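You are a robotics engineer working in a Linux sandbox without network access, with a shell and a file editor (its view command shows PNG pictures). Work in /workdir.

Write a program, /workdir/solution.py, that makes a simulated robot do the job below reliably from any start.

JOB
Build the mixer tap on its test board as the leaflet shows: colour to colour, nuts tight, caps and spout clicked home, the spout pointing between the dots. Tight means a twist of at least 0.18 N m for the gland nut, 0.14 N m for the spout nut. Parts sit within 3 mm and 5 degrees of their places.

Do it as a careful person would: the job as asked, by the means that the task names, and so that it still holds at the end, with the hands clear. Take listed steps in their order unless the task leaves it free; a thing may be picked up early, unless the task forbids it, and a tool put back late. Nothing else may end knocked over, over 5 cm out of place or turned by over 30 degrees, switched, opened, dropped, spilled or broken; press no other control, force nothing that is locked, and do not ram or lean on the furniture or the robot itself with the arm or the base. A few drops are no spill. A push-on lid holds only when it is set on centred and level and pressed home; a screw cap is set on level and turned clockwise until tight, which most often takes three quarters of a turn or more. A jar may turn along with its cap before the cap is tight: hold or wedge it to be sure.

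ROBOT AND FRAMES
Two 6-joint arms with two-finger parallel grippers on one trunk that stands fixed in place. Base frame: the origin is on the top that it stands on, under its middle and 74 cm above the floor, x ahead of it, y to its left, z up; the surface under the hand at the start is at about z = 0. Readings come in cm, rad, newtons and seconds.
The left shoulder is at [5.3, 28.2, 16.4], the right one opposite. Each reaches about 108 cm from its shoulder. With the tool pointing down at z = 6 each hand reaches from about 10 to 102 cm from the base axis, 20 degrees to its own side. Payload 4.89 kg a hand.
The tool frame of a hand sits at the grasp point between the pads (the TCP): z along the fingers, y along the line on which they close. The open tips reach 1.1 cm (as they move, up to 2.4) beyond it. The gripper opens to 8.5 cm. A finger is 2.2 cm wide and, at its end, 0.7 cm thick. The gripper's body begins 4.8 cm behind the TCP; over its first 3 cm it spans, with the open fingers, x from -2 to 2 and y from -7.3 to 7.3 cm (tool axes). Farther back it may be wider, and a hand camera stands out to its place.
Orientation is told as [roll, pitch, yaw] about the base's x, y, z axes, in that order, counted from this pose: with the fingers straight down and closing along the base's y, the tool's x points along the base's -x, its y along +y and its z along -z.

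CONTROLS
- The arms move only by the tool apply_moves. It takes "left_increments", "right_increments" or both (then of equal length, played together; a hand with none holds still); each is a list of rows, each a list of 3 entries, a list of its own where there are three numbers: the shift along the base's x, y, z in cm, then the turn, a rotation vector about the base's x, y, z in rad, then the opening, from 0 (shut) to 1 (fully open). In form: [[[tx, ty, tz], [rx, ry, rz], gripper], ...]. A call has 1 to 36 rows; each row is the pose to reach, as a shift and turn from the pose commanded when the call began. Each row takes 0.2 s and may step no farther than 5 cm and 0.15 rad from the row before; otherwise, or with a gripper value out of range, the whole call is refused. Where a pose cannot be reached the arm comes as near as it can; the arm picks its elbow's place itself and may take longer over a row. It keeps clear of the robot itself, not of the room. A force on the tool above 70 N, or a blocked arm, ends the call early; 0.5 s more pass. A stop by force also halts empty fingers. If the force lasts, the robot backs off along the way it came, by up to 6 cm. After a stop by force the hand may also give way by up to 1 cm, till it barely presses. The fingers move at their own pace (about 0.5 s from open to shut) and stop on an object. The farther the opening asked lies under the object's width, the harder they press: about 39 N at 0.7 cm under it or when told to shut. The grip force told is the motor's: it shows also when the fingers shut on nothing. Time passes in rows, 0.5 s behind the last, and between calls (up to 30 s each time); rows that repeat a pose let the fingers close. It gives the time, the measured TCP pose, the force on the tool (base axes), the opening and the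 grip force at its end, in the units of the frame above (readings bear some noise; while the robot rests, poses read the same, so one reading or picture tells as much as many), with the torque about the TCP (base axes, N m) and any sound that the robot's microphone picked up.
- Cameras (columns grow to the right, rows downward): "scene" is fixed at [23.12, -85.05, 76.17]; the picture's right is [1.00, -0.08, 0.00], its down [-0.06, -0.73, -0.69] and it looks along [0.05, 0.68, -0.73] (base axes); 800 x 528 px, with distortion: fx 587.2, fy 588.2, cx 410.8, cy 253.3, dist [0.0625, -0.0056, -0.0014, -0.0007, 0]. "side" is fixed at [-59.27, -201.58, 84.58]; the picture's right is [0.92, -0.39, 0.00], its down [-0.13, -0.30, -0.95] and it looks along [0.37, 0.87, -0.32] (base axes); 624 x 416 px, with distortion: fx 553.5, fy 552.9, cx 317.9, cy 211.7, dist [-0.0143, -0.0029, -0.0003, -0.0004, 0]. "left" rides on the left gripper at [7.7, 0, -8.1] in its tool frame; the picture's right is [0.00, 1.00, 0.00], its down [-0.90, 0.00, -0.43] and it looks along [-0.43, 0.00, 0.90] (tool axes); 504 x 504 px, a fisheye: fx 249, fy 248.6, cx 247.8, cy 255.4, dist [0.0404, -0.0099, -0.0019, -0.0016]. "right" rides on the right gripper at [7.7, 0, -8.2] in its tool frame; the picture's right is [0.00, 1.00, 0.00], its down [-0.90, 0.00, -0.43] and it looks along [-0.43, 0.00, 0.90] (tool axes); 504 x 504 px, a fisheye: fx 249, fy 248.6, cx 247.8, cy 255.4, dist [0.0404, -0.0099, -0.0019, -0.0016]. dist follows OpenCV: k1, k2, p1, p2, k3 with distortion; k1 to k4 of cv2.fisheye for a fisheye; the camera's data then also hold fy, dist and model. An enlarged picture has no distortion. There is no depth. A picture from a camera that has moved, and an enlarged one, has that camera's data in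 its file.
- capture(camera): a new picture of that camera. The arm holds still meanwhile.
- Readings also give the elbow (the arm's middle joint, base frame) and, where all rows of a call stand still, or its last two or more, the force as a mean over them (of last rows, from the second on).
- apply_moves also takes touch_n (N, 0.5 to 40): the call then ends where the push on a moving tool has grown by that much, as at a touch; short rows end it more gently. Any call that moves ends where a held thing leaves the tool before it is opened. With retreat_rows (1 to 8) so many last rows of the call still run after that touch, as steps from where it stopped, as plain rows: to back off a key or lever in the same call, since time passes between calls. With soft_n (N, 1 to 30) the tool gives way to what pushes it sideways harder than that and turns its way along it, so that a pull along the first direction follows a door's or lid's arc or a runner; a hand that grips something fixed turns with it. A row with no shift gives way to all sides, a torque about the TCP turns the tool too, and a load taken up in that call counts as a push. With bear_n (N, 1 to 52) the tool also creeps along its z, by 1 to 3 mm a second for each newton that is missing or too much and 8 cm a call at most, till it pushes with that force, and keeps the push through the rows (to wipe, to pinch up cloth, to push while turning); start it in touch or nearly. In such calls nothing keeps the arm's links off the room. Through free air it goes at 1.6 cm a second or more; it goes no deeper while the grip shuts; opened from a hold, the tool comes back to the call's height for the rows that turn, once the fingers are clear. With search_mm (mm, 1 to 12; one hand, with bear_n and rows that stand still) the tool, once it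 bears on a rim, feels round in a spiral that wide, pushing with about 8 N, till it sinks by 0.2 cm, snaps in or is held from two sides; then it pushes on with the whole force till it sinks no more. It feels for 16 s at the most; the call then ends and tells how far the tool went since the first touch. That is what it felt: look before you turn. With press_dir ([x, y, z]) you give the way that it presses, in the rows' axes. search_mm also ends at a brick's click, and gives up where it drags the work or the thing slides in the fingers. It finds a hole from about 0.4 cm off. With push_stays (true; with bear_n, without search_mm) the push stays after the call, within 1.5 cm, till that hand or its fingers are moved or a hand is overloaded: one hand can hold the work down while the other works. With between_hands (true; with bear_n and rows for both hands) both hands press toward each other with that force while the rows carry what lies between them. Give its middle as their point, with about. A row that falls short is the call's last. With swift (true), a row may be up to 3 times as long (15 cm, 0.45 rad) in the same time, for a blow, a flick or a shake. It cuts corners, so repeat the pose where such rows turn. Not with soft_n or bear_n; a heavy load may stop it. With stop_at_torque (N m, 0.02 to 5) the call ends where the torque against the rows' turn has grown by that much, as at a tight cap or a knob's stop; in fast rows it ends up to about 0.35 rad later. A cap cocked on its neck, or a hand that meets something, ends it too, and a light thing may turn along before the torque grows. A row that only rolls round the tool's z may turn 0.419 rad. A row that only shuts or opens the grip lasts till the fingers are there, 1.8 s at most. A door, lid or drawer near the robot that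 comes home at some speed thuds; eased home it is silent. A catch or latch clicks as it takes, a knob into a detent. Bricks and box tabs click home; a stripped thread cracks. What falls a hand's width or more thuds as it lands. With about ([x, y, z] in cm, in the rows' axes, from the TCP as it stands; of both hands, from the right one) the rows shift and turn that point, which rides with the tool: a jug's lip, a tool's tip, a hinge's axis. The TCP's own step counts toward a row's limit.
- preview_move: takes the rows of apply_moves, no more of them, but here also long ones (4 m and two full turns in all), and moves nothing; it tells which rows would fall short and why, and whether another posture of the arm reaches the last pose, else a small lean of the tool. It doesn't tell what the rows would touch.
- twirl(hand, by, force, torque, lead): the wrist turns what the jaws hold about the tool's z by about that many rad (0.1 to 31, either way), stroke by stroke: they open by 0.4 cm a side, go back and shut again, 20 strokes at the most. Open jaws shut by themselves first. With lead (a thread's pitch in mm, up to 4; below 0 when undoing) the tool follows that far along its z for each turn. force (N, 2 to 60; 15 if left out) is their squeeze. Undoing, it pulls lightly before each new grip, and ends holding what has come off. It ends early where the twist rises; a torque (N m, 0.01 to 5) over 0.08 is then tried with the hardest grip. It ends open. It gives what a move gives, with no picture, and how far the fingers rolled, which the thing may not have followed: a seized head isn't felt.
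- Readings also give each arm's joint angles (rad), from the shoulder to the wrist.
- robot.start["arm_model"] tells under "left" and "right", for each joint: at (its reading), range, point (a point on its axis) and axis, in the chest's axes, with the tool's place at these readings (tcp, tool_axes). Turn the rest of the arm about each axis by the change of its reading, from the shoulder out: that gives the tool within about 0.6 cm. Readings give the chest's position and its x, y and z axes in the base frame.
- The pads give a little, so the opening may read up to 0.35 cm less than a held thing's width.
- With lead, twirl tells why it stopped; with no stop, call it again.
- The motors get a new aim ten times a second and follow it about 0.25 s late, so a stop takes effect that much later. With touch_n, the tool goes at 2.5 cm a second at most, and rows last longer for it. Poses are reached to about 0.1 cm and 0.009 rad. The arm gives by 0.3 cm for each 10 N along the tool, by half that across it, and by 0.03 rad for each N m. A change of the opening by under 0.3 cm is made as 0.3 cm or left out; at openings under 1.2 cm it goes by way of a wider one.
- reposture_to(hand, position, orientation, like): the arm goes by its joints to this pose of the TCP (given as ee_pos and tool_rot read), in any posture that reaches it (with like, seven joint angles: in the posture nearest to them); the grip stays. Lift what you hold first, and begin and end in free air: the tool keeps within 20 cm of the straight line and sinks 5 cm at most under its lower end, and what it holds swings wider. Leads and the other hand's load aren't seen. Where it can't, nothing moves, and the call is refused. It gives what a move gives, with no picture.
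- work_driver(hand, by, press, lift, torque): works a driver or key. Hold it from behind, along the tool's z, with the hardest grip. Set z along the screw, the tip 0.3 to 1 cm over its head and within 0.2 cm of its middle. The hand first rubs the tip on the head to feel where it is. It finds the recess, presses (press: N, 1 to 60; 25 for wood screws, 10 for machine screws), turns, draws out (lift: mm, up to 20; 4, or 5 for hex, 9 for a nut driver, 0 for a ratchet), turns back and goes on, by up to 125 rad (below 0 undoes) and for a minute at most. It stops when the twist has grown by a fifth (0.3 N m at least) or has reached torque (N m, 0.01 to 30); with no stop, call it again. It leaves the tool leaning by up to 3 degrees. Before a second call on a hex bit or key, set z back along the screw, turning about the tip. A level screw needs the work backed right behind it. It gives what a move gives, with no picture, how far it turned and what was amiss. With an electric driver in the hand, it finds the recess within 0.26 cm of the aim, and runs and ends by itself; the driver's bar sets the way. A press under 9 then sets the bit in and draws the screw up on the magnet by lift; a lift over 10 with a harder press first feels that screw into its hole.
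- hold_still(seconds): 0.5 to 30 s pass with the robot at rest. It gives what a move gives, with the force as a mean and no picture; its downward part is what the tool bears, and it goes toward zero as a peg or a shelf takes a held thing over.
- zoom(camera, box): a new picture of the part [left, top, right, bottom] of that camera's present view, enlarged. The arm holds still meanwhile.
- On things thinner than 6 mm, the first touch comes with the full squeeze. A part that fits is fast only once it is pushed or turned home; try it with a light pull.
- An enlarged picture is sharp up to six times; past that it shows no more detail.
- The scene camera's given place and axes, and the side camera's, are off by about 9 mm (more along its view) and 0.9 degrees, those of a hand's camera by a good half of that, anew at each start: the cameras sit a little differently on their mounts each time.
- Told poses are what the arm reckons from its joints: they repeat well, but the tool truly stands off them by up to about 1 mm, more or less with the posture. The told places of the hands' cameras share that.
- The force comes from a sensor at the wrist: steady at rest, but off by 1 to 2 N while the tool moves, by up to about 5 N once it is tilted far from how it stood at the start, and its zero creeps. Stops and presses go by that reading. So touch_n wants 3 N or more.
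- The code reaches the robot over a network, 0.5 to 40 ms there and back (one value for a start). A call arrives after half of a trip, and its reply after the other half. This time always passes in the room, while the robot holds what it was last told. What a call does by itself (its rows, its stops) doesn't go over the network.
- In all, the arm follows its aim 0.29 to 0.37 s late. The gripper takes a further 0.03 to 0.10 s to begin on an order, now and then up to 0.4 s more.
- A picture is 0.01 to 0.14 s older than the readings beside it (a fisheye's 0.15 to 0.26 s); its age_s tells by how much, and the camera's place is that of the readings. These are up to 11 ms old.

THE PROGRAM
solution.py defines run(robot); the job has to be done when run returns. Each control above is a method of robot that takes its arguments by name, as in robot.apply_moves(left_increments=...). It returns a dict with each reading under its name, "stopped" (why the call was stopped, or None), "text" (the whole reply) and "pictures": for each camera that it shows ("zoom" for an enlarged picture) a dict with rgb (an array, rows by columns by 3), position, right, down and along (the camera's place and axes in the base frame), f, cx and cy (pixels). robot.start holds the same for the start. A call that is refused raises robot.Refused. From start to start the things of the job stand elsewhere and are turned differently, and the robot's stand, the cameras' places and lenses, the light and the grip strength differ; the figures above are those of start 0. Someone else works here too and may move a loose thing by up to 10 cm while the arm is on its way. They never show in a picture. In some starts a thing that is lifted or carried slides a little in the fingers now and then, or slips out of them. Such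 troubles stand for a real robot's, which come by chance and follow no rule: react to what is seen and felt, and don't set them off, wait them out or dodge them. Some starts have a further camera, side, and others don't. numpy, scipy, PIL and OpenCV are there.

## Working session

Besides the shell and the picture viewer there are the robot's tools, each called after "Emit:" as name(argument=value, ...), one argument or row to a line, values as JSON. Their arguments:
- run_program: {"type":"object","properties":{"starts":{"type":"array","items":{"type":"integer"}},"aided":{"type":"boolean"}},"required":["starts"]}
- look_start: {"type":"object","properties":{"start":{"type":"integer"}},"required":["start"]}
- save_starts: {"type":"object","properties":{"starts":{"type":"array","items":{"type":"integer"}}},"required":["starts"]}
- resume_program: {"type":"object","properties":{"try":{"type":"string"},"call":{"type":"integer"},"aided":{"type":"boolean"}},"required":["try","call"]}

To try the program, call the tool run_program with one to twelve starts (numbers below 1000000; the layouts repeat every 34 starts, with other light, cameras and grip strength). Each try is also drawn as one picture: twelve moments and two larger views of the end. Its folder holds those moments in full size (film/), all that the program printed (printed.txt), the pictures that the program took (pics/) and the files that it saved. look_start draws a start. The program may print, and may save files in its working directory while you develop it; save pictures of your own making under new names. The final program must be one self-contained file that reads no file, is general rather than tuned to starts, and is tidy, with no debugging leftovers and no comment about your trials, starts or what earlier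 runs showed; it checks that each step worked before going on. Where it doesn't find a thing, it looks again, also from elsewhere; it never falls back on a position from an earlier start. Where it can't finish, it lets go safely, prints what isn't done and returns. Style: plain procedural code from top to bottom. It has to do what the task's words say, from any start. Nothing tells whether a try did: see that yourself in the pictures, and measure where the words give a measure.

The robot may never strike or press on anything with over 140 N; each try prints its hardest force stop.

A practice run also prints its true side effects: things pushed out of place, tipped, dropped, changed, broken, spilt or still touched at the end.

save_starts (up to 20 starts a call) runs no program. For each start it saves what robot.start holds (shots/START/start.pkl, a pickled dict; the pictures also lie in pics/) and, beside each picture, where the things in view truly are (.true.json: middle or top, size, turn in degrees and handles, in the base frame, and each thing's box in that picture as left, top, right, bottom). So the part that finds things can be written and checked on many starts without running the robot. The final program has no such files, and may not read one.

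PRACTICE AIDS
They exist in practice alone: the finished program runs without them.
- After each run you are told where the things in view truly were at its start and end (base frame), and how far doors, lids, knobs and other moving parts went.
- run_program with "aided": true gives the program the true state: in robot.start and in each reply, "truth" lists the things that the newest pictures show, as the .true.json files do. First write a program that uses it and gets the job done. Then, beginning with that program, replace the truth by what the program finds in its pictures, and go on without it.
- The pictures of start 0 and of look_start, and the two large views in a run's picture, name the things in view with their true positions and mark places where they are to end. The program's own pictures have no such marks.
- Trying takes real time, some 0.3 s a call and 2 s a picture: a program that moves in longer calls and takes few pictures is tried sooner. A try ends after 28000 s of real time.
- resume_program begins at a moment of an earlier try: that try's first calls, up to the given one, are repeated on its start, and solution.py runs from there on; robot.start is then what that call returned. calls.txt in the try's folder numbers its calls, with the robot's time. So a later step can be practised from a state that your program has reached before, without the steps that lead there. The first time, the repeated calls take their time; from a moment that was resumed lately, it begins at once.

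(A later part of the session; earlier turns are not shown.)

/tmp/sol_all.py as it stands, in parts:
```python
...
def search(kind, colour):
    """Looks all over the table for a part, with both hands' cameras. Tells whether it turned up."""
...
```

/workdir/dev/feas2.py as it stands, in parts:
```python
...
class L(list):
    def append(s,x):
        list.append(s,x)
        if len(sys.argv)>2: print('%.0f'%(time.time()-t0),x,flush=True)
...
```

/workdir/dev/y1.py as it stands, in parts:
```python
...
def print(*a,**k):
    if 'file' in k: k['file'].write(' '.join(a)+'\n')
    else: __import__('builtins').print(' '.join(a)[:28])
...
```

```bash
cd /workdir/dev; grep -c "passed its limit" ../runs/05[2-9]*/log.txt ../runs/06*/log.txt | grep -v ":0"; cat ../src/g_recover.py
```

```text
../runs/055_start40/log.txt:39
../runs/061_start75/log.txt:1
# ---------------------------------------------------------------- parts that have been moved, or have fallen

# where a part that isn't upright is taken from the side: its width there and the height of that on its axis
WAISTS = {
    "wall rose": (5.5, 0.7), "union seal": (2.0, 0.55), "mixer body": (3.2, 5.8), "cartridge": (2.2, 2.2),
    "gland nut": (3.75, 1.0), "spout bush": (2.36, 1.7), "spout ring": (2.5, 0.55), "spout nut": (3.95, 1.3),
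    "valve cover": (4.55, 0.8), "cross lever": (6.8, 1.0), "index cap": (1.87, 0.65), "spout": (1.85, 9.4),
}


def oddities(picture):
    """The places on the table or the board where the picture shows something that nothing known accounts for."""
    field = edges_of(picture, 1.5)
    field = field / (field[..., 2:] + 40)
    board = {"shape": SHAPES["board"] + SHAPES["board's trim"], "pose": on_board(0, SPAN, 0)}
    for thing in S["things"] + [board]:
        for piece in thing["shape"]:
            origin, axes = chain(thing["pose"], piece["pose"])
            hull = np.vstack([circle(r + 0.35, z) for r, z in piece["profile"]]) @ axes.T + origin
            cv2.fillConvexPoly(field, cv2.convexHull(np.int32(np.clip(project(picture, hull), -9999, 9999))), 0)
    eye, axes = camera(picture)
    mean = cv2.GaussianBlur(field, (0, 0), picture["f"] / length(picture["at"] - eye))
    corners = mean[..., 2] - length(mean[..., :2])
    peaks = np.argwhere((corners == cv2.dilate(corners, np.ones((45, 45)))) & (corners > 0.27))
    solids = [one for one in obstacles(picture["hand"], S["things"] + S["missed"]) if one[2] > BOARD_TOP]
    places = []
    for row, column in sorted(peaks, key=lambda peak: -corners[tuple(peak)]):
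        ray = axes @ np.r_[([column, row] - picture["centre"]) / picture["f"], 1]
        place = eye + ray * (1 + floor_at(eye + ray * (BOARD_TOP - eye[2]) / ray[2]) - eye[2]) / ray[2]
        ground = colours_at(picture, (place, EYE), circle(4.5, -1))
        if ((place[2] > BOARD_TOP or ground.count("wood") + ground.count("brass") > 9)
                and in_sight(picture, place + circle(1, 0)).all() and not hidden(eye, place, solids)):
            places.append(place)
    return places


def floor_at(place):
    return BOARD_TOP if gaps(np.r_[place[:2], 1, 0][None], S["fixtures"][:1])[0] <= 0 else 0.0


def postures(kind):
    """The axes of the ways in which a part may come to lie."""
    if kind in LONG:
        tilts, steps, about = (0, PI / 2, -PI / 2 if kind == "spout" else PI), 72, X
    else:
        tilts, steps, about = np.arange(4 if kind in EITHER_WAY_UP else 7) * PI / 6, 24, Y
    return [turn(2 * PI * step / steps * Z) @ turn(angle * about) for angle in tilts
            for step in range(steps if kind in LONG or np.sin(angle) > 0.1 else 1)]


def evidence(shape, pose, pictures):
    """How well the pictures bear out this pose: (the fit summed along the outlines, the mean fit)."""
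    fits = np.array([slide_match(shape, pose, picture, 0.03)[1] for picture in pictures])
    return (fits - 0.35) @ [len(outline(shape, pose, picture)[0]) ** 0.5 for picture in pictures], fits.mean()


def best_pose(kind, guesses, pictures):
    """The pose that fits all pictures best, from these guesses and the same turned over: (evidence, pose)."""
    shape, trials = SHAPES[kind], []
    over = 2 * middle_of(shape) * Z, turn(PI * X)
    for guess in guesses + [chain(guess, over) for guess in guesses if kind not in EITHER_WAY_UP]:
        pose = refine(shape, guess, pictures, EYE, EYE, (16, 10, 5, 3))[0]
        for pose in (pose, refine(shape, guess, pictures, turns=(Z,))[0]):
            trials.append((evidence(shape, pose, pictures), pose))
    return max(trials, key=lambda trial: trial[0])


def has_its_colour(thing, picture):
    kind, shape, pose = thing["kind"], thing["shape"], thing["pose"]
    own = thing["colour"] or SWATCHES.get(kind, SWATCHES["wall rose"])[0][2] + " grey" * (kind in LONG)
    inner = 0.88 * outline(shape, pose, picture)[0] + 0.12 * middle_of(shape)
    return len(inner) > 0 and np.mean([name in own for name in colours_at(picture, pose, inner)]) >= 0.2


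def examine(hand, kind, colour, place, floors):
    """Looks closely for a part that rests at this place at one of these heights, however it lies.
    Notes and gives the part, or None."""
    shape = SHAPES[kind]
    size = max(radius_of(kind), height_of(shape) / 2)
    pictures = views_of(hand, np.r_[place[:2], np.mean(floors) + 1], 1.6 * size + 2, 3)
    if len(pictures) < 2:
        return None
    matches = [slide_match(shape, resting(shape, axes, np.r_[place[:2], floor]), pictures[0], 0.8 * size + 0.8)
               for axes in postures(kind) for floor in floors]
    matches.sort(key=lambda match: (0.25 - match[1]) * len(outline(shape, match[0], pictures[0], 0.3)[0]) ** 0.5)
    guesses = [pose for pose, _ in matches[:len(floors) + int(max(4, 2.5 * size))]]
    (proof, fit), pose = best_pose(kind, guesses, pictures)
    thing = {"kind": kind, "shape": shape, "pose": pose, "colour": colour, "fit": fit}
    place = place_of(thing)
    if ((fit < 0.45 and proof < 7) or not has_its_colour(thing, pictures[0])
            or any(length(place_of(other) - place) < 0.8 for other in known(kind))):
        return None
    if place[2] < floor_at(place) + 0.3:
        place[2] = floor_at(place)
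    axes = pose[1] @ turn(PI * X) if kind in EITHER_WAY_UP and tilt(pose) > PI / 2 else pose[1]
    if kind == "mixer body" and sum(band_votes(picture, pose) for picture in pictures) < 0:
        axes = axes @ HALF_TURN[1]
    thing["pose"] = resting(shape, turn(heading(axes[:, 0]) * Z) if tilt((place, axes)) < 0.1 else axes, place)
    S["things"].append(thing)
    return thing


def spot_part(hand, kind, colour, pictures, tried):
    """Examines the places not yet tried at which the pictures may show the part. Gives the part, or None."""
    if kind == "spout" and (known(kind) or find_spout(hand, pictures)):
        return known(kind)[0]
    places = [place_of(thing) for picture in pictures if kind in RINGS for thing in sightings(picture, [kind])
              if all(length(place_of(other) - place_of(thing)) > 1.5 for other in S["things"])]
    for place in places + [place for picture in pictures for place in oddities(picture)[:4]]:
        if all(length((place - other)[:2]) > 1.5 for other in tried):
            tried.append(place)
            thing = examine(hand, kind, colour, place, [floor_at(place)])
            if thing:
                return thing
    return None


def look_round(hand, thing, origin):
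    """Looks for a part where it was last known, on the tap too, round that place and along the way that it came
    from its origin. Gives the part, or None."""
    forget(thing)
    S["missed"] = [] if S["slipped"] else [thing]
    kind, last, tried = thing["kind"], place_of(thing), []
    colour = thing["colour"] if thing["colour"] in ("red", "blue") else None
    set_jaws(hand, 4)
    found = None
    if kind == "spout":
        foot = on_board(0, 0, PLACES[kind].seat)[0]
        for picture in views_of(hand, foot + 12 * Z, 13, 1) if length(thing["pose"][0] - foot) < 4 else ():
            found = spout_on(picture, foot, 0.1)
            S["things"] += [found] if found else []
    elif min(length((on_board(0, y, 0)[0] - last)[:2]) for y in (-SPAN, 0, SPAN)) < 2.5:
        found = examine(hand, kind, colour, last, np.arange(PLACES[kind].seat, PLACES[kind].entry + 0.3, 0.7))
    for place in [last, origin, (last + origin) / 2, *(last + circle(16, 0)[::4])]:
        found = found or spot_part(hand, kind, colour, views_of(hand, np.r_[place[:2], 1], 15, 1), tried)
    S["missed"] = []
    if found and tilt(found["pose"]) > 0.1:
        find_neighbours(hand, found)
    return found


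def neighbours(thing):
    """The loose parts round the thing, those most in the way first."""
    near = [other for kind in GRIPS if kind != "spout" for other in loose(kind)
            if 0 < length(place_of(other) - place_of(thing)) < 14 + radius_of(kind)]
    return sorted(near, key=lambda other: length(place_of(other) - place_of(thing)) - height_of(other["shape"]))


def find_neighbours(hand, thing):
    """Measures the parts round a fallen one anew, as it may have pushed them."""
    for picture in views_of(hand, place_of(thing), 15, 1) if neighbours(thing) else ():
        for other in neighbours(thing):
            pose, fit = slide_match(other["shape"], other["pose"], picture, 3.5)
            if fit > 0.55:
                other["pose"] = pose


def search(kind, colour):
    """Looks all over the table for a part, with both hands' cameras. Tells whether it turned up."""
    tried = []
    for standpoints in (STANDPOINTS, MORE_STANDPOINTS):
        for hand in SIDE:
            park(OTHER[hand])
            for standpoint in standpoints:
                if travel(hand, swung_to(hand, *standpoint)) and spot_part(hand, kind, colour, scan(hand), tried):
                    return True
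    return False


def side_grasps(thing, angle, fall):
    """Grasps (merit, tool pose, the part's new axes) in which the part can be let go, tilted by only this angle,
    this high over the table."""
    kind, pose, grasps = thing["kind"], thing["pose"], []
    width, waist = WAISTS[kind]
    spins = [heading(-pose[1][2])] if tilt(pose) < 3 else np.arange(12) * PI / 6
    if kind in LONG:
        spins = [spin for spin in (PI / 2, -PI / 2) if spin * pose[1][2, 1] < 0.15]
    offset, depth = np.mgrid[-1:1.01:0.1, 0:1.3:0.05].reshape(2, -1, 1)
    bulk = np.array([ball - [0, 0, tip_reach(width), 0] for ball in gripper_balls(width + 1.2) if ball[3] > 1])
    for spin in spins:
        goal = resting(thing["shape"], turn(angle * Y) @ turn(-spin * Z), np.zeros(3))
        floors = [(pose, place_of(thing)[2]), (goal, -fall)]
        if kind == "mixer body":
            floors.append(((np.zeros(3), EYE), 5.25))  # the fingers stay over its cross tube
        for flip, lean in product((0, PI), np.arange(-PI, PI, PI / (72 if 0 < angle < PI / 2 else 24))):
            axes = upright(spin + flip) @ turn(lean * Y)
            tips = waist * Z - offset * axes[:, 0] + depth * axes[:, 2]
            margin = np.minimum(1.1 - abs(offset), depth)[:, 0]
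            for (origin, turned_to), floor in floors:
                up = turned_to[2] @ axes
                under = max(abs(up[:2]) @ [1.1, width / 2 + 1], (bulk[:, 3] - bulk[:, :3] @ up).max())
                margin[(origin[2] + tips @ turned_to[2] - under < floor + 0.12) | (up[2] > -0.12)] = -1
            if margin.max() >= 0:
                tcp = tips[margin.argmax()] - tip_reach(width) * axes[:, 2]
                grasps.append((margin.max(), chain(pose, (tcp, axes)), goal[1]))
    return grasps


def free_spots(thing):
    """The places on the table that both hands reach and that have most room round them."""
    spots = np.mgrid[10:50:2, -48:49:2, 0:1].reshape(3, -1).T.astype(float)
    reaches = cdist(spots[:, :2], [shoulder(hand)[:2] for hand in SIDE])
    spots = spots[(reaches.min(1) > 23) & (reaches.max(1) < 84)]
    solids = [one for one in obstacles("left", [thing]) if one[2] < 15]
    merits = gaps(np.c_[spots + 2 * Z, np.full(len(spots), 10)], solids) - 0.04 * length(spots - thing["pose"][0])
    chosen = []
    for spot in spots[np.argsort(-merits)]:
        if chain(inverse(S["leaflet"]), (spot, EYE))[0][0] < 0 and all(length(spot - other) > 5 for other in chosen):
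            chosen.append(spot)
    return chosen[:8]


def shifts_of(hand, thing, angle, fall, parking):
    """Yields the ways to bring the part to a free spot and to this tilt: (tool pose that takes it, tool pose that
    sets it down, open gap, shut gap)."""
    kind, solids, spots = thing["kind"], obstacles(hand, [thing], parking), free_spots(thing)
    grip, width, grasps = GRIPS[kind], WAISTS[kind][0], []
    if tilt(thing["pose"]) < 0.1:
        grasps += [(merit + 9, grasp_pose(thing, *way), EYE, grip.open, grip.shut)
                   for merit, way in grasp_options(hand, thing, parking)]
    if tilt(thing["pose"]) >= 0.1 or kind in LONG:
        grasps += [(*option, width + 1.2, width - 0.7 * (kind not in SOFT))
                   for option in side_grasps(thing, angle, fall)]
    chance = np.random.default_rng(S["shifts"])  # where shifting has to be repeated, other grasps get their turn
    grasps.sort(key=lambda option: 0.5 * (S["shifts"] > 2) * chance.random() - option[0])
    for _, grasp, axes, opening, shut in grasps:
        if pose_clearance(hand, [grasp, hover_over(thing, grasp)], opening, solids).min() < 0.1:
            continue
        hold = chain(inverse(grasp), thing["pose"])
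        load = balls_of(solids_of(thing["shape"], hold))
        goals = [chain(resting(thing["shape"], turn(k * PI / 6 * Z) @ axes, spot + fall * Z), inverse(hold))
                 for spot in spots for k in range(12)]
        loads = np.array([np.c_[load[:, :3] @ goal[1].T + goal[0], load[:, 3]] for goal in goals])
        room = np.min([pose_clearance(hand, goals, opening, solids), gaps(loads, solids).min(1),
                       pose_clearance(hand, [hover_over(thing, goal) for goal in goals], opening, solids)], 0)
        radius, *_, yaw = np.transpose([polar(hand, goal) for goal in goals])
        strain = 0.1 * abs(yaw) + 0.1 * np.maximum(radius - 80, 0)
        merits = np.minimum(room, 1.5) - 0.004 * np.arange(len(goals)) - strain
        for best in np.argsort(-merits)[:4]:
            if room[best] > 0.4 and has_route(hand, lifted(thing, grasp), shifted(goals[best], 2 * Z), shut, solids):
                yield grasp, goals[best], opening, shut
                break


def take_as_it_lies(hand, thing, grasp, shut):
    """Takes the part in this grasp, after a last look at it, and lifts it. Tells whether it came to that."""
    if not travel(hand, hover_over(thing, grasp)):
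        return False
    pose, fit = slide_match(thing["shape"], thing["pose"], look(hand, *focus_of(thing)), 0.3)
    grasp, thing["pose"] = shifted(grasp, pose[0] - thing["pose"][0]), pose
    if fit < 0.25 or not straight(hand, grasp, 0.4, touch_n=5):
        straight(hand, hover_over(thing, grasp))
        return False
    set_jaws(hand, shut)
    take_hold(hand, thing)
    return lift(hand, thing)


def carry_over(hand, thing, grasp, goal, shut):
    """Takes the part in this grasp and sets it down at the goal."""
    if not take_as_it_lies(hand, thing, grasp, shut):
        return
    if holding(hand) and travel(hand, shifted(goal, 2 * Z), goal):
        set_down(hand, goal)
        let_go(hand, thing)
    else:
        put_back(hand, thing)


def releases(thing):
    """The ways (tilt, height over the table) to let go of a part, the most upright first."""
    if thing["kind"] == "spout":
        return [(PI / 2, 0)]
    foot = thing["shape"][0]["profile"][1, 0]
    steady = np.arctan2(foot, 0.6 * height_of(thing["shape"]))  # from a lesser tilt it drops onto its foot
    halfway = 0.87 * steady if thing["kind"] in ("wall rose", "valve cover") else PI / 2  # those don't stand on edge
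    ways = [(0, 0), (0.5 * steady, 0), *product([halfway], (0, 0.6, 1.2, 2, 3)), (PI, 0)]
    return [(angle, fall) for angle, fall in ways if angle <= tilt(thing["pose"]) + 0.4 * (angle >= PI / 2)]


def move_aside(thing):
    """Moves a part to a free spot, turning it as near upright as one grasp allows. Tells whether there was a way."""
    origin = place_of(thing)
    for (angle, fall), hand in product(releases(thing), nearest_hands(origin)):
        for parking in parkings(OTHER[hand]):
            for grasp, goal, opening, shut in islice(shifts_of(hand, thing, angle, fall, parking), 4):
                set_jaws(hand, opening)
                if park(OTHER[hand], [parking]) and way_to(hand, hover_over(thing, grasp), grasp):
                    carry_over(hand, thing, grasp, goal, shut)
                    look_round(hand, thing, origin)
                    S["shifts"] += 1
                    return True
    return False


def pushes_of(hand, thing, parking):
    """Yields the ways to push the part toward more room with the shut fingers: the tool poses at start and end."""
    floor, own = place_of(thing)[2], solids_of(thing["shape"], thing["pose"])
    solids = obstacles(hand, [thing], parking)

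    def room(shift):
        return gaps(balls_of(own) + np.r_[shift, 3], [one for one in solids if one[2] > floor]).min()

    ways = [way for way in circle(4, 0) if room(way) - 0.6 > room(0 * way) < room(way / 3) + 0.1]
    for lean, way in product((0, 0.5, 0.9), sorted(ways, key=room, reverse=True)):
        for height, piece, yaw in product((0.3, BOARD_TOP + 0.15), own, np.arange(4) * PI / 2):
            axes = upright(heading(way) + yaw) @ turn(lean * Y)
            tcp = np.r_[piece[:2], floor + height + 1.1 * np.sin(lean)] - tip_reach(0) * axes[:, 2]
            line = [(tcp + share * way, axes) for share in np.arange(-3, 1.5, 0.125)]
            free = pose_clearance(hand, line[:26], 0, own)
            first = np.argmax(free < 0.4)
            if first and free[first:first + 4].min() < -0.15:
                line = line[first - 1:first + 9]
                if pose_clearance(hand, line + [shifted(pose, 6 * Z) for pose in line[::9]], 0, solids).min() > 0.1:
                    yield line[0], line[-1]


def nudge(thing):
    """Pushes a part away from what it lies against. Tells whether there was a way."""
    for hand in nearest_hands(place_of(thing)):
        for parking in parkings(OTHER[hand]):
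            for start, end in islice(pushes_of(hand, thing, parking), 6):
                set_jaws(hand, 0)
                if park(OTHER[hand], [parking]) and travel(hand, shifted(start, 6 * Z), start, end):
                    if straight(hand, start, 0.4, touch_n=5):
                        straight(hand, end, 0.3, touch_n=10)
                    rise(hand, 6, 1.0)
                    look_round(hand, thing, place_of(thing))
                    return True
    return False
```

```bash
cd /workdir/dev; grep -h " push [0-9.]* 50 " ../runs/061*/log.txt | cut -c1-170 | head -24; echo; for r in ../runs/061*; do awk '/ STEP /{on=($4==9)} on' $r/log.txt | grep " push [0-9.]* 45 " | cut -c1-200; done
```

```text
[1122 p228]  push 16.88 50 -> 0.04 16.91:7 16.91:12 16.90:19 16.88:23 16.88:26 16.88:37 16.88:39 16.87:46 16.87:51 16.86:57 16.92:2
[1175 p234]  push 16.88 50 -> 0.06 16.91:7 16.91:12 16.91:16 16.90:20 16.89:26 16.90:30 16.90:32 16.90:38 16.91:43 16.90:49 16.90:53 16.94:2
[1070 p209]  push 16.88 50 -> 0.03 16.92:6 16.91:13 16.90:19(6) 16.89:23 16.88:29 16.88:36(7) 16.87:43(7) 16.87:48(6) 16.87:55 16.91:3
[1118 p215]  push 16.88 50 -> 0.05 16.93:6 16.92:14 16.91:18 16.90:25 16.90:30 16.89:34 16.88:41 16.88:46 16.88:52 16.93:2
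[1025 p200]  push 16.88 50 -> 0.16 17.03:5 17.02:12 17.02:18 16.99:25 17.00:30 17.00:35 16.99:42 16.99:48 16.99:55 17.04:2
[1076 p206]  push 16.88 50 -> 0.05 16.92:8 16.91:13 16.90:19 16.89:26 16.89:31 16.87:39 16.86:48 16.87:50 16.93:2
[900 p177]  push 16.88 50 -> 0.04 16.91:7 16.91:11 16.90:15 16.90:21 16.89:24 16.88:31 16.88:35 16.87:41 16.87:45 16.87:50 16.86:55 16.92:2
[949 p183]  push 16.88 50 -> 0.04 16.91:5 16.90:12 16.89:17 16.88:23 16.88:28 16.87:32 16.86:39 16.86:43 16.86:50 16.85:54 16.92:3
[839 p164]  push 16.88 50 -> 0.02 17.03:5 17.01:12 17.00:16 16.99:23 16.98:27 16.88:30 16.90:4
[887 p170]  push 16.88 50 -> 0.04 16.91:6 16.90:14 16.89:19 16.87:29 16.87:29 16.87:35 16.87:41 16.86:46 16.86:54(6) 16.92:4
[1084 p241]  push 16.88 50 -> 0.05 16.92:9 16.92:14 16.91:22(7) 16.90:27 16.89:33 16.86:39(6) 16.86:44(8) 16.86:51(6) 16.85:56(7) 16.93:3
[1133 p247]  push 16.88 50 -> 0.05 16.90:5 16.89:13 16.88:18 16.87:25 16.87:30 16.86:35(6) 16.86:41 16.88:46 16.88:53 16.93:4
[787 p156]  push 16.88 50 -> 0.03 16.92:7 16.91:12 16.90:19 16.89:24 16.88:31 16.88:34 16.87:43 16.87:47 16.87:52 16.91:3
[832 p162]  push 16.88 50 -> 0.03 17.02:4 17.00:12 16.99:16 16.97:22 16.88:28 16.91:2
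[856 p170]  push 16.88 50 -> -0.03 16.94:5 16.92:13 16.91:18 16.90:23 16.81:29 16.85:3
[904 p176]  push 16.88 50 -> -0.05 16.83:4 16.82:9 16.81:17 16.80:21 16.79:28 16.79:34 16.78:40 16.78:45 16.78:50 16.83:3
[800 p157]  push 16.88 50 -> 0.02 16.91:5 16.90:12 16.89:16 16.89:22 16.88:26 16.87:31 16.83:38(6) 16.84:42 16.83:48 16.83:52 16.90:3
[847 p163]  push 16.88 50 -> 0.03 16.88:6 16.87:13 16.87:18 16.86:25 16.85:29 16.84:36 16.84:42 16.85:47(6) 16.85:53 16.91:3
[865 p168]  push 16.88 50 -> -0.01 17.01:6 16.99:14 16.97:18 16.92:23 16.83:29 16.87:4
[914 p174]  push 16.88 50 -> -0.04 16.86:6 16.85:13 16.84:17 16.84:21 16.83:28 16.83:32 16.80:38 16.80:43 16.79:49(6) 16.79:54 16.84:3
[1031 p238]  push 16.88 50 -> 0.08 16.93:4 16.92:11 16.91:15 16.90:22 16.89:28 16.89:31 16.89:38 16.89:42 16.88:50 16.88:54 16.96:1
[1079 p244]  push 16.88 50 -> 0.18 17.03:4 17.02:12 17.01:17 17.00:25 17.00:31 16.99:35 16.99:43 16.98:48 16.98:56 17.06:2
[835 p157]  push 16.88 50 -> 0.04 16.92:9 16.92:14 16.91:19 16.90:27 16.89:32 16.89:39 16.86:44 16.86:52 16.92:4
[889 p163]  push 16.88 50 -> -0.00 16.92:8 16.91:13 16.90:18 16.89:25 16.89:30 16.88:37 16.85:42 16.84:47 16.85:53 16.88:4

[889 p186]  push 13.02 45 -> 0.01 14.20:5 14.19:12 14.18:16 14.15:22 14.03:23 13.75:23 13.49:22 13.26:22 13.01:23 13.01:29 13.01:33 13.00:39 13.00:44 13.00:50 13.03:3
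[697 p143]  push 13.02 45 -> 0.01 13.49:7 13.48:14 13.39:16 13.16:17 13.02:19 13.01:27 13.00:32 13.00:39 13.00:44 12.99:50 13.03:4
[686 p140]  push 13.02 45 -> -0.09 13.36:5 13.35:12 13.34:17 13.23:20 12.92:20 12.92:24 12.91:31 12.90:36 12.90:42 12.90:47 12.93:2
[594 p121]  push 13.02 45 -> -0.03 14.29:5 14.27:13 14.26:18 14.02:20 13.80:20 13.57:19 13.31:20 13.09:20 13.01:23 13.00:30 13.00:36 12.99:44 12.99:48 12.99:2
[584 p115]  push 13.02 45 -> -0.01 13.50:6 13.48:13 13.39:16 13.19:16 13.00:19 12.99:25 12.99:30 12.99:37 12.98:42 12.98:48 13.01:4
[846 p199]  push 13.02 45 -> 0.00 14.32:4 14.32:11 14.31:16 14.22:20 13.98:21 13.75:20 13.47:19 13.16:20 13.04:21 13.03:27 13.02:32 13.01:40 13.01:44 13.01:49 13.02:2
[565 p114]  push 13.02 45 -> 0.01 14.75:4 14.74:12 14.74:17 14.72:24 14.57:26 14.40:28 14.22:30 14.01:30 13.73:30 13.49:30 13.22:30 13.02:30 13.01:37 13.00:43 12.99:50 13.03:2
[588 p122]  push 13.02 45 -> -0.08 13.30:5 13.29:13 13.26:18 13.08:18 12.94:23 12.93:28 12.92:35 12.92:40 12.92:46 12.94:3
[575 p115]  push 13.02 45 -> -0.04 14.65:5 14.65:13 14.64:18 14.57:22 14.35:24 14.23:25 14.03:26 13.73:26 13.47:25 13.25:26 13.01:25 12.98:30 12.97:37 12.96:42 12.96:47 12.98:3
[599 p120]  push 13.02 45 -> 0.06 14.78:5 14.77:13 14.77:18 14.72:24 14.59:27 14.42:27 14.22:28 13.94:28 13.74:28 13.44:28 13.21:28 13.05:31 13.05:37 13.04:42 12.98:0 13.08:0
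[602 p118]  push 13.02 45 -> -0.01 14.55:6 14.55:14 14.54:19 14.40:21 14.25:24 14.03:26 13.81:25 13.53:25 13.33:24 13.07:25 13.01:28 13.00:34 12.99:43 12.99:47 13.01:3
[585 p115]  push 13.02 45 -> -0.01 14.76:7 14.76:15 14.75:20 14.67:25 14.53:26 14.40:28 14.17:30 13.98:30 13.67:29 13.44:29 13.16:29 13.01:31 13.00:37 12.99:42 12.98:47 12.98:55 13.01:4
```

```bash
cd /workdir/dev; for r in ../runs/05[4-6]* ../runs/061*; do for s in 16 17; do n=$(awk -v s=$s '/ STEP /{on=($4==s)} on' $r/log.txt | grep -c snap); l=$(awk -v s=$s '/ STEP /{on=($4==s)} on' $r/log.txt | grep " push [0-9.]* 50 " | awk '{print $7}' | tr '\n' ' '); echo -n "$(basename $r):$s snaps=$n $l| "; done; echo; done; awk '/ STEP /{on=($4==16)} on' ../runs/061_start60/log.txt | cut -c1-200;  awk '/ STEP /{on=($4==17)} on' ../runs/061_start87/log.txt | cut -c1-200
```

```text
054_start41:16 snaps=1 0.07 | 054_start41:17 snaps=1 0.06 | 
054_start53:16 snaps=1 0.02 | 054_start53:17 snaps=1 0.04 | 
054_start58:16 snaps=0 | 054_start58:17 snaps=0 | 
054_start64:16 snaps=0 | 054_start64:17 snaps=0 | 
055_start34:16 snaps=1 0.04 | 055_start34:17 snaps=1 0.03 | 
055_start35:16 snaps=1 0.03 | 055_start35:17 snaps=1 -0.02 | 
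055_start36:16 snaps=1 0.04 | 055_start36:17 snaps=1 0.06 | 
055_start37:16 snaps=1 0.04 | 055_start37:17 snaps=1 0.16 | 
055_start38:16 snaps=1 0.05 | 055_start38:17 snaps=1 -0.00 | 
055_start39:16 snaps=1 0.06 | 055_start39:17 snaps=1 0.08 | 
055_start40:16 snaps=1 0.16 | 055_start40:17 snaps=1 0.03 | 
055_start42:16 snaps=1 0.09 | 055_start42:17 snaps=1 0.11 | 
055_start43:16 snaps=1 0.03 | 055_start43:17 snaps=1 0.04 | 
055_start44:16 snaps=0 | 055_start44:17 snaps=0 | 
055_start53:16 snaps=1 0.03 | 055_start53:17 snaps=1 0.03 | 
055_start64:16 snaps=0 | 055_start64:17 snaps=0 | 
056_start40:16 snaps=0 | 056_start40:17 snaps=0 | 
056_start45:16 snaps=1 0.03 | 056_start45:17 snaps=1 0.02 | 
056_start46:16 snaps=1 -0.00 | 056_start46:17 snaps=1 0.02 | 
056_start47:16 snaps=1 0.03 | 056_start47:17 snaps=1 0.02 | 
056_start48:16 snaps=1 0.11 | 056_start48:17 snaps=1 0.11 | 
056_start49:16 snaps=1 0.08 | 056_start49:17 snaps=1 0.06 | 
056_start50:16 snaps=0 | 056_start50:17 snaps=0 | 
056_start64:16 snaps=0 | 056_start64:17 snaps=0 | 
061_start132:16 snaps=1 0.04 | 061_start132:17 snaps=1 0.06 | 
061_start59:16 snaps=1 0.03 | 061_start59:17 snaps=1 0.05 | 
061_start60:16 snaps=1 0.16 | 061_start60:17 snaps=1 0.05 | 
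061_start61:16 snaps=1 0.04 | 061_start61:17 snaps=1 0.04 | 
061_start62:16 snaps=1 0.02 | 061_start62:17 snaps=1 0.04 | 
061_start63:16 snaps=1 0.05 | 061_start63:17 snaps=1 0.05 | 
061_start65:16 snaps=1 0.03 | 061_start65:17 snaps=1 0.03 | 
061_start66:16 snaps=1 -0.03 | 061_start66:17 snaps=1 -0.05 | 
061_start67:16 snaps=1 0.02 | 061_start67:17 snaps=1 0.03 | 
061_start75:16 snaps=1 -0.01 | 061_start75:17 snaps=1 -0.04 | 
061_start87:16 snaps=1 0.08 | 061_start87:17 snaps=1 0.18 | 
061_start92:16 snaps=1 0.04 | 061_start92:17 snaps=1 -0.00 | 
[977 p196] STEP 16 index cap 1 red
[983 p196] choose (r.icap(31.3,16.0 0.89) right (0.98 0 0 0) ([0.00 0.00 0.00] <90.0 0.0 0.0>))
[989 p197] measured_seat ([21.45 -2.51 13.40] <-90.0 0.0 0.0>) 0.80
[995 p199] measure (([31.32 16.07 0.01] <0.0 0.0 0.0>) 0.70)
[999 p199] lift True
[999 p199] pick True 0.70
[1002 p200] hold_seen (([0.00 0.00 2.66] d<56.2 0.0 0.0>) 0.65) nominal ([0.00 0.00 2.66] d<56.2 0.0 0.0>) g 1.88 49.70
[1002 p200] still_held True ([0.00 0.00 2.66] d<56.2 0.0 0.0>)
[1004 p200]   r apply [21.45 -2.48 16.20] F [0.10 1.00 -0.20] g 1.88 {'stopped': 'touch'}
[1004 p200] set_on True
[1004 p200] deliver True
[1009 p200]  push 16.06 20 -> 0.13 16.20:4 16.19:11 16.18:18 16.17:24 16.19:2
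[1010 p200]   r apply [21.38 -2.55 16.14] F [0.20 0.60 -0.50] g 3.16 {'heard': 'snap'}
[1015 p200]   r apply [21.48 -2.47 17.04] F [0.20 0.00 0.00] g 0.00 {'stopped': 'touch'}
[1025 p200]  push 16.88 50 -> 0.16 17.03:5 17.02:12 17.02:18 16.99:25 17.00:30 17.00:35 16.99:42 16.99:48 16.99:55 17.04:2
[1026 p200] press_home True
[1032 p202] measure (([21.42 -2.54 13.56] <0.0 0.0 0.0>) 0.72)
[1032 p202] seated True
[1032 p202] secure True
[1032 p202] CHECKPOINT 17 t=2018 real=3068 cpu=160
[1038 p240] STEP 17 index cap -1 blue
[1040 p240] choose (b.icap(33.4,9.2 0.93) right (1.18 0 0 0) ([0.00 0.00 0.00] <75.0 0.0 0.0>))
[1043 p241] measured_seat ([21.48 -7.37 13.40] <-90.1 0.0 0.0>) 0.77
[1049 p243] measure (([33.56 9.29 0.03] <0.0 0.0 0.0>) 0.66)
[1053 p243] lift True
[1053 p243] pick True 0.66
[1056 p244] hold_seen (([0.00 0.00 2.66] d<67.5 0.0 0.0>) 0.65) nominal ([0.00 0.00 2.66] d<67.5 0.0 0.0>) g 1.89 42.30
[1056 p244] still_held True ([0.00 0.00 2.66] d<67.5 0.0 0.0>)
[1058 p244]   r apply [21.49 -7.34 16.18] F [0.10 0.00 -0.50] g 1.89 {'stopped': 'touch'}
[1058 p244] set_on True
[1058 p244] deliver True
[1063 p244]  push 16.06 20 -> 0.11 16.18:4 16.17:11 16.16:16 16.15:24 16.17:2
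[1064 p244]   r apply [21.43 -7.37 16.09] F [0.10 -0.60 -1.70] g 3.17 {'heard': 'snap'}
[1069 p244]   r apply [21.51 -7.36 17.04] F [0.20 -0.30 -0.70] g 0.00 {'stopped': 'touch'}
[1079 p244]  push 16.88 50 -> 0.18 17.03:4 17.02:12 17.01:17 17.00:25 17.00:31 16.99:35 16.99:43 16.98:48 16.98:56 17.06:2
[1080 p244] press_home True
[1086 p246] measure (([21.51 -7.40 13.59] <-15.1 0.0 0.0>) 0.75)
[1086 p246] seated True
[1086 p246] secure True
[1086 p246] CHECKPOINT 18 t=2093 real=3201 cpu=239
```

```bash
cd /workdir/dev; for r in ../runs/055_start{37,40,42} ../runs/056_start48 ../runs/061_start{59,60,61,62,65,66,75,87}; do for s in 16 17; do echo -n "$(basename $r | cut -c1-3,10-):$s "; awk -v s=$s '/ STEP /{on=($4==s)} on' $r/log.txt | grep -e " push " -e snap -e "measure ((.* 13\.[0-9]*\]" | sed -e 's/^[^]]*] *//' -e "s/{'heard': 'snap'}/SNAP/" -e 's/F \[[^]]*\]//' -e 's/. apply \[[^ ]* [^ ]* /[/' | cut -c1-78 | tr '\n' '|'; echo; done; done; grep -i "cap" ../runs/061_start60/printed.txt | head
```

```text
05537:16 [16.30]  g 1.83 SNAP|push 16.20 20 -> 0.10 16.42:7 16.30:12 16.30:4|push 16.88 50 -> 0.04 16.92:6 16.91:15 16.90:19 16.89:27 16.89:32 16.88:38 16.|measure (([31.49 22.40 13.43] <-29.9 0.0 0.0>) 0.70)|
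05537:17 push 16.06 20 -> 0.13 16.19:6 16.18:15 16.20:19 16.18:27 16.19:4|[16.11]  g 3.07 SNAP|push 16.88 50 -> 0.16 17.04:6 17.03:14 17.02:19 17.01:26 17.01:31 17.00:35 17.|measure (([31.53 7.38 13.58] <-29.9 0.0 0.0>) 0.73)|
05540:16 push 16.06 20 -> 0.15 16.23:6 16.22:14 16.21:19 16.18:27 16.21:4|[16.12]  g 3.15 SNAP|push 16.88 50 -> 0.16 17.01:6 17.00:14 17.00:20 16.98:25 16.98:32 16.97:37 16.|measure (([31.68 17.48 13.57] <-29.9 0.0 0.0>) 0.71)|
05540:17 push 16.40 10 -> -0.06 16.60:5 16.34:4 16.33:11 16.32:18 16.34:1|push 16.20 20 -> 0.11 16.33:8 16.33:13 16.32:20 16.31:24 16.31:3|[16.88]  g 0.00 SNAP|push 16.88 50 -> 0.03 17.03:5 17.01:12 17.00:17 16.99:22 16.88:27 16.91:3|measure (([31.56 2.45 13.51] <135.1 0.0 0.0>) 0.76)|
05542:16 [16.11]  g 1.88 SNAP|push 16.06 20 -> 0.05 16.24:6 16.23:13 16.22:17 16.11:21 16.11:4|push 16.88 50 -> 0.09 16.97:6 16.96:13 16.95:18 16.94:24 16.94:27 16.93:34(6) |measure (([31.46 2.54 13.51] <-15.1 0.0 0.0>) 0.66)|
05542:17 [16.06]  g 1.88 SNAP|push 16.06 20 -> 0.01 16.22:5 16.20:12 16.06:14 16.07:3|push 16.88 50 -> 0.11 16.97:5 16.96:12 16.95:16 16.94:22 16.93:27 16.93:31 16.|measure (([31.47 -12.47 13.48] <-0.1 0.0 0.0>) 0.68)|
05648:16 [16.12]  g 1.88 SNAP|push 16.06 20 -> 0.06 16.23:4 16.21:11 16.12:14 16.12:3|push 16.88 50 -> 0.11 17.00:5 16.99:12 16.99:16 16.98:22 16.97:26 16.97:33 16.|measure (([31.49 12.45 13.54] <0.1 0.0 0.0>) 0.67)|
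05648:17 [16.07]  g 1.88 SNAP|push 16.06 20 -> 0.01 16.19:5 16.18:12 16.07:16 16.07:3|push 16.88 50 -> 0.11 16.97:5 16.96:13 16.95:18 16.95:25 16.94:29 16.93:34 16.|measure (([31.64 -2.52 13.50] <0.1 0.0 0.0>) 0.73)|
06159:16 [16.06]  g 1.87 SNAP|push 16.06 20 -> -0.04 16.19:6 16.18:14 16.17:18 16.06:23 16.02:-1|push 16.88 50 -> 0.03 16.92:6 16.91:13 16.90:19(6) 16.89:23 16.88:29 16.88:36(|measure (([31.55 12.51 13.48] <-0.1 0.0 0.0>) 0.72)|
06159:17 [16.09]  g 1.83 SNAP|push 16.06 20 -> 0.03 16.20:6 16.19:13 16.09:15 16.09:3|push 16.88 50 -> 0.05 16.93:6 16.92:14 16.91:18 16.90:25 16.90:30 16.89:34 16.|measure (([31.48 -2.39 13.52] <-45.1 0.0 0.0>) 0.73)|
06160:16 push 16.06 20 -> 0.13 16.20:4 16.19:11 16.18:18 16.17:24 16.19:2|[16.14]  g 3.16 SNAP|push 16.88 50 -> 0.16 17.03:5 17.02:12 17.02:18 16.99:25 17.00:30 17.00:35 16.|measure (([21.42 -2.54 13.56] <0.0 0.0 0.0>) 0.72)|
06160:17 push 16.26 10 -> -0.01 16.29:-0 16.24:5 16.23:11 16.25:0|[16.09]  g 1.88 SNAP|push 16.06 20 -> 0.03 16.23:8 16.22:13 16.09:18 16.09:2|push 16.88 50 -> 0.05 16.92:8 16.91:13 16.90:19 16.89:26 16.89:31 16.87:39 16.|measure (([21.60 -17.47 13.41] <-15.0 0.0 0.0>) 0.78)|
06161:16 push 16.26 10 -> -0.04 16.29:0 16.21:5 16.20:11 16.22:1|[16.09]  g 1.89 SNAP|push 16.06 20 -> 0.04 16.21:7 16.20:10 16.19:17 16.19:21 16.09:25 16.10:0|push 16.88 50 -> 0.04 16.91:7 16.91:11 16.90:15 16.90:21 16.89:24 16.88:31 16.|measure (([31.49 22.48 13.44] <44.9 0.0 0.0>) 0.64)|
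06161:17 [16.14]  g 1.89 SNAP|push 16.06 20 -> 0.08 16.25:5 16.24:12 16.23:17 16.14:22 16.14:3|push 16.88 50 -> 0.04 16.91:5 16.90:12 16.89:17 16.88:23 16.88:28 16.87:32 16.|measure (([31.47 7.45 13.47] <-30.1 0.0 0.0>) 0.75)|
06162:16 push 16.26 10 -> -0.04 16.26:1 16.21:6 16.21:10 16.20:16 16.22:4|push 16.06 20 -> 0.05 16.21:8 16.21:12 16.20:18 16.19:23 16.09:27 16.11:4|[16.88]  g 0.00 SNAP|push 16.88 50 -> 0.02 17.03:5 17.01:12 17.00:16 16.99:23 16.98:27 16.88:30 16.|measure (([31.60 12.45 13.49] <-120.0 0.0 0.0>) 0.69)|
06162:17 [16.07]  g 1.88 SNAP|push 16.06 20 -> 0.01 16.18:6 16.16:13 16.07:17 16.07:4|push 16.88 50 -> 0.04 16.91:6 16.90:14 16.89:19 16.87:29 16.87:29 16.87:35 16.|measure (([31.47 -2.53 13.44] <-15.0 0.0 0.0>) 0.77)|
06165:16 [16.07]  g 1.87 SNAP|push 16.06 20 -> 0.01 16.21:4 16.19:12 16.18:16 16.07:21 16.07:2|push 16.88 50 -> 0.03 16.92:7 16.91:12 16.90:19 16.89:24 16.88:31 16.88:34 16.|measure (([31.57 2.47 13.53] <-15.0 0.0 0.0>) 0.70)|
06165:17 push 16.06 20 -> 0.17 16.22:5 16.22:13 16.21:18 16.20:25 16.23:2|[16.88]  g 0.00 SNAP|push 16.88 50 -> 0.03 17.02:4 17.00:12 16.99:16 16.97:22 16.88:28 16.91:2|measure (([31.51 -12.54 13.45] <-135.0 0.0 0.0>) 0.75)|
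06166:16 push 16.06 20 -> 0.19 16.24:5 16.23:13 16.23:17 16.22:25 16.25:2|[16.81]  g 0.00 SNAP|push 16.88 50 -> -0.03 16.94:5 16.92:13 16.91:18 16.90:23 16.81:29 16.85:3|measure (([31.56 12.43 13.49] <-15.0 0.0 0.0>) 0.73)|
06166:17 [16.06]  g 1.89 SNAP|push 16.06 20 -> 0.01 16.19:5 16.18:12 16.17:17 16.06:21 16.07:1|push 16.88 50 -> -0.05 16.83:4 16.82:9 16.81:17 16.80:21 16.79:28 16.79:34 16.|measure (([31.44 -2.51 13.43] <-30.0 0.0 0.0>) 0.77)|
06175:16 push 16.26 10 -> -0.08 16.28:1 16.18:6 16.17:11 16.18:4|push 16.06 20 -> 0.12 16.18:8 16.17:13 16.16:21(7) 16.13:25 16.18:4|[16.83]  g 0.00 SNAP|push 16.88 50 -> -0.01 17.01:6 16.99:14 16.97:18 16.92:23 16.83:29 16.87:4|measure (([31.63 2.52 13.52] <-30.0 0.0 0.0>) 0.66)|
06175:17 [16.05]  g 1.87 SNAP|push 16.06 20 -> -0.01 16.15:5 16.14:12 16.05:15 16.05:4|push 16.88 50 -> -0.04 16.86:6 16.85:13 16.84:17 16.84:21 16.83:28 16.83:32 16|measure (([31.52 -12.48 13.44] <-30.0 0.0 0.0>) 0.74)|
06187:16 [16.09]  g 1.89 SNAP|push 16.06 20 -> 0.03 16.19:4 16.18:11 16.17:15 16.09:21 16.09:1|push 16.88 50 -> 0.08 16.93:4 16.92:11 16.91:15 16.90:22 16.89:28 16.89:31 16.|measure (([21.59 7.59 13.52] <14.9 0.0 0.0>) 0.65)|
06187:17 push 16.06 20 -> 0.11 16.18:4 16.17:11 16.16:16 16.15:24 16.17:2|[16.09]  g 3.17 SNAP|push 16.88 50 -> 0.18 17.03:4 17.02:12 17.01:17 17.00:25 17.00:31 16.99:35 16.|measure (([21.51 -7.40 13.59] <-15.1 0.0 0.0>) 0.75)|
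```

```bash
cd /workdir; sed -n 1006,1013p runs/061_start60/calls.txt | cut -c1-150; cat > solution.py <<'E'
def run(robot):
    def mv(dz, g=0.8/8.5, n=2):
        r = robot.apply_moves(right_increments=[[[0, 0, dz*(k+1)/n], [0, 0, 0], g] for k in range(n)])
        print(dz, r["right_ee_pos"][2], r["right_ft_force"], r["right_finger_gap"], r.get("heard"), r["stopped"])
    print(robot.start["right_ee_pos"], robot.start["right_ft_force"])
    mv(0); mv(0); mv(-.25); mv(-.25); mv(-.25); mv(.6); mv(0, 3.1/8.5)
E
```

```text
1006 1984.7 s apply_moves
1007 1985.8 s apply_moves
1008 1986.9 s apply_moves
1009 1988.7 s apply_moves
1010 1990.4 s apply_moves
1011 1992.3 s apply_moves
1012 1993.9 s apply_moves
1013 1994.0 s preview_move
```

Emit:
resume_program(
  try="061_start60",
  call=1009,
)

```text
start 60: the program ran to its end; ended at 1997 s after 7 calls; force stops 0; side effects: none; picture: runs/062_start60/film.png
truly, at the start (base frame, cm): mixer body middle [38.2, 6.5, 3.1], turned -95.0 degrees; wall rose middle [6.6, -13.9, 0.8], turned 171.0 degrees; union seal middle [30.0, -41.6, 0.4], turned -112.0 degrees; red cartridge middle [11.3, -24.4, 3.5], turned -55.0 degrees; valve cover middle [29.7, 0.8, 1.0], turned 31.0 degrees; cross lever middle [21.8, -57.8, 0.9], turned 18.0 degrees; wall rose middle [22.0, -46.9, 0.8], turned -83.0 degrees; union seal middle [35.9, -36.1, 0.4], turned -21.0 degrees; blue cartridge middle [36.9, -46.9, 3.5], turned -165.0 degrees; valve cover middle [37.2, -14.3, 1.0], turned 22.0 degrees; cross lever middle [10.6, -30.9, 0.9], turned -2.0 degrees; spout bush middle [22.0, -32.2, 1.6], turned -22.0 degrees; spout ring middle [40.0, -24.3, 0.4], turned 84.0 degrees; gland nut middle [12.3, 12.9, 0.7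], turned -109.0 degrees; red index cap middle [31.3, 16.1, 0.6], turned -93.0 degrees; gland nut middle [26.3, 14.4, 0.7], turned -82.0 degrees
truly, at the end (base frame, cm): mixer body middle [21.5, -10.0, 6.7], turned -90.0 degrees; wall rose middle [21.5, -2.5, 2.6], turned 170.0 degrees; union seal middle [21.5, -17.5, 5.4], turned -74.0 degrees; red cartridge middle [21.4, -2.5, 10.5], turned -24.0 degrees; valve cover middle [21.6, -17.5, 10.5], turned 168.0 degrees; cross lever middle [21.4, -2.5, 12.4], turned 90.0 degrees; wall rose middle [21.5, -17.5, 2.6], turned -11.0 degrees; union seal middle [21.5, -2.5, 5.4], turned -20.0 degrees; blue cartridge middle [21.6, -17.5, 10.5], turned -104.0 degrees; valve cover middle [21.4, -2.5, 10.5], turned 8.0 degrees; cross lever middle [21.5, -17.4, 12.4], turned -90.0 degrees; spout bush middle [21.5, -10.0, 9.0], turned -6.0 degrees; spout ring middle [21.5, -10.0, 10.2], turned 76.0 degrees; gland nut middle [21.5, -17.5, 9.9], turned 171.0 degrees; red index cap middle [21.4, -2.5, 14.1], turned -92.0 degrees; gland nut middle [21.4, -2.5, 9.9], turned -63.0 degrees
[21.43, -2.53, 16.19] [1.4, 1.9, 1.9]
0 16.19 [1.3, 1.9, 1.7] 1.88 None None
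0 16.19 [1.2, 1.9, 1.9] 1.88 None None
-0.25 16.18 [-0.5, 0.2, 7.2] 1.88 None None
-0.25 16.18 [0.6, 1.2, 11.6] 1.88 None None
-0.25 16.17 [-0.1, 0.2, 19.2] 1.88 None None
0.6 16.19 [1.4, 1.9, 4.1] 1.88 None None
0 16.19 [0.2, 1.0, -0.7] 3.16 None None
```

```bash
cd /workdir; cat > solution.py <<'E'
def run(robot):
    def mv(dz, g=0.8/8.5, n=2, xy=(0, 0)):
        r = robot.apply_moves(right_increments=[[[xy[0], xy[1], dz*(k+1)/n], [0, 0, 0], g] for k in range(n)])
        print(dz, r["right_ee_pos"], r["right_ft_force"], r["right_finger_gap"], r.get("heard"), r["stopped"])
    mv(0, 3.11/8.5, 4); mv(0, 3.11/8.5, 4); mv(0, n=4)
    for k in range(7): mv(.15)
    mv(-1.05, n=7)
    for k in range(4): mv(-.25)
    mv(1, n=4); mv(0, 3.11/8.5, 4)
E
```

```text
(no output)
```

Emit:
resume_program(
  try="061_start60",
  call=1009,
)

```text
start 60: the program ran to its end; ended at 2010 s after 17 calls; force stops 0; side effects: none; picture: runs/063_start60/film.png
truly, at the start (base frame, cm): mixer body middle [38.2, 6.5, 3.1], turned -95.0 degrees; wall rose middle [6.6, -13.9, 0.8], turned 171.0 degrees; union seal middle [30.0, -41.6, 0.4], turned -112.0 degrees; red cartridge middle [11.3, -24.4, 3.5], turned -55.0 degrees; valve cover middle [29.7, 0.8, 1.0], turned 31.0 degrees; cross lever middle [21.8, -57.8, 0.9], turned 18.0 degrees; wall rose middle [22.0, -46.9, 0.8], turned -83.0 degrees; union seal middle [35.9, -36.1, 0.4], turned -21.0 degrees; blue cartridge middle [36.9, -46.9, 3.5], turned -165.0 degrees; valve cover middle [37.2, -14.3, 1.0], turned 22.0 degrees; cross lever middle [10.6, -30.9, 0.9], turned -2.0 degrees; spout bush middle [22.0, -32.2, 1.6], turned -22.0 degrees; spout ring middle [40.0, -24.3, 0.4], turned 84.0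 degrees; gland nut middle [12.3, 12.9, 0.7], turned -109.0 degrees; red index cap middle [31.3, 16.1, 0.6], turned -93.0 degrees; gland nut middle [26.3, 14.4, 0.7], turned -82.0 degrees
truly, at the end (base frame, cm): mixer body middle [21.5, -9.9, 6.7], turned -90.0 degrees; wall rose middle [21.5, -2.5, 2.6], turned 170.0 degrees; valve cover middle [21.5, -17.5, 10.5], turned 167.0 degrees; cross lever middle [21.5, -2.5, 12.4], turned 89.0 degrees; wall rose middle [21.5, -17.5, 2.6], turned -11.0 degrees; blue cartridge middle [21.5, -17.4, 10.5], turned -104.0 degrees; valve cover middle [21.5, -2.5, 10.5], turned 7.0 degrees; cross lever middle [21.5, -17.4, 12.4], turned -90.0 degrees; spout bush middle [21.5, -10.0, 9.0], turned -6.0 degrees; red index cap middle [21.4, -2.5, 14.1], turned -91.0 degrees; blue index cap middle [20.3, 10.7, 0.6], turned -117.0 degrees; spout nut middle [21.5, -9.9, 10.2], turned 162.0 degrees; swan neck spout middle [31.5, 35.3, 10.3], turned 99.0 degrees; leaflet middle [57.0, -16.7, 13.3], turned -88.0 degrees
0 [21.4, -2.55, 16.14] [0.3, 0.7, -0.5] 3.16 snap None
0 [21.4, -2.55, 16.14] [0.3, 0.5, -0.4] 3.16 None None
0 [21.42, -2.56, 16.14] [1.4, 0.3, -0.4] 1.83 None None
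0.15 [21.42, -2.56, 16.14] [0.8, 1.1, -3.3] 1.83 None None
0.15 [21.42, -2.59, 16.22] [0.1, -0.2, -7.6] 1.83 None None
0.15 [21.41, -2.62, 16.3] [0.4, -2.5, -9.3] 1.83 None None
0.15 [21.42, -2.64, 16.35] [0.5, -3.1, -10.1] 1.83 None None
0.15 [21.36, -2.71, 16.48] [0.4, -3.6, -10.2] 1.83 None None
0.15 [21.39, -2.73, 16.59] [-0.1, -7.0, -12.2] 1.83 None None
0.15 [21.35, -2.83, 16.68] [0.2, -6.8, -12.4] 1.83 None None
-1.05 [21.44, -2.52, 16.14] [1.0, 1.3, 0.2] 1.83 None None
-0.25 [21.46, -2.52, 16.14] [-0.3, -0.8, 7.7] 1.83 None None
-0.25 [21.47, -2.51, 16.14] [-1.7, -2.1, 12.8] 1.83 None None
-0.25 [21.47, -2.51, 16.13] [-3.1, -4.1, 21.0] 1.83 None None
-0.25 [21.47, -2.51, 16.13] [-4.0, -5.2, 26.0] 1.83 None None
1 [21.46, -2.51, 16.13] [0.0, 0.4, 0.2] 1.83 None None
0 [21.46, -2.51, 16.13] [0.0, 0.3, -0.5] 3.16 None None
```

```bash
cd /workdir/dev; python - <<'E'
import glob,re
for step,name in ((9,'bush'),(5,'cart'),(6,'cart'),(18,'spout')):
    out=[]
    for f in sorted(glob.glob('/workdir/runs/0[3-6]*/log.txt')):
        on=False
        for l in open(f):
            if ' STEP ' in l: on=l.split()[3]==str(step)
            if on and re.search(r' push \S+ (45|56) ',l):
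                T=[(float(a),float(b)) for a,b in re.findall(r'(\d+\.\d+):(-?\d+)',l)]
                F=[max(b[1],a[1]) for a,b in zip(T,T[1:]) if a[0]-b[0]>.18]
                if F: out.append(int(max(F)))
    print(name,sorted(out))
E
```

```text
bush [12, 12, 13, 14, 14, 15, 16, 16, 16, 17, 17, 17, 17, 18, 18, 18, 19, 19, 20, 20, 20, 20, 20, 21, 21, 21, 21, 22, 22, 22, 22, 22, 22, 23, 23, 23, 24, 25, 25, 25, 25, 25, 26, 26, 26, 26, 26, 27, 27, 27, 27, 27, 27, 28, 28, 28, 28, 29, 29, 29, 30, 30, 30, 30, 31, 32]
cart [18, 18, 23]
cart [21]
spout [28, 30, 31, 32, 33, 33, 34, 34]
```

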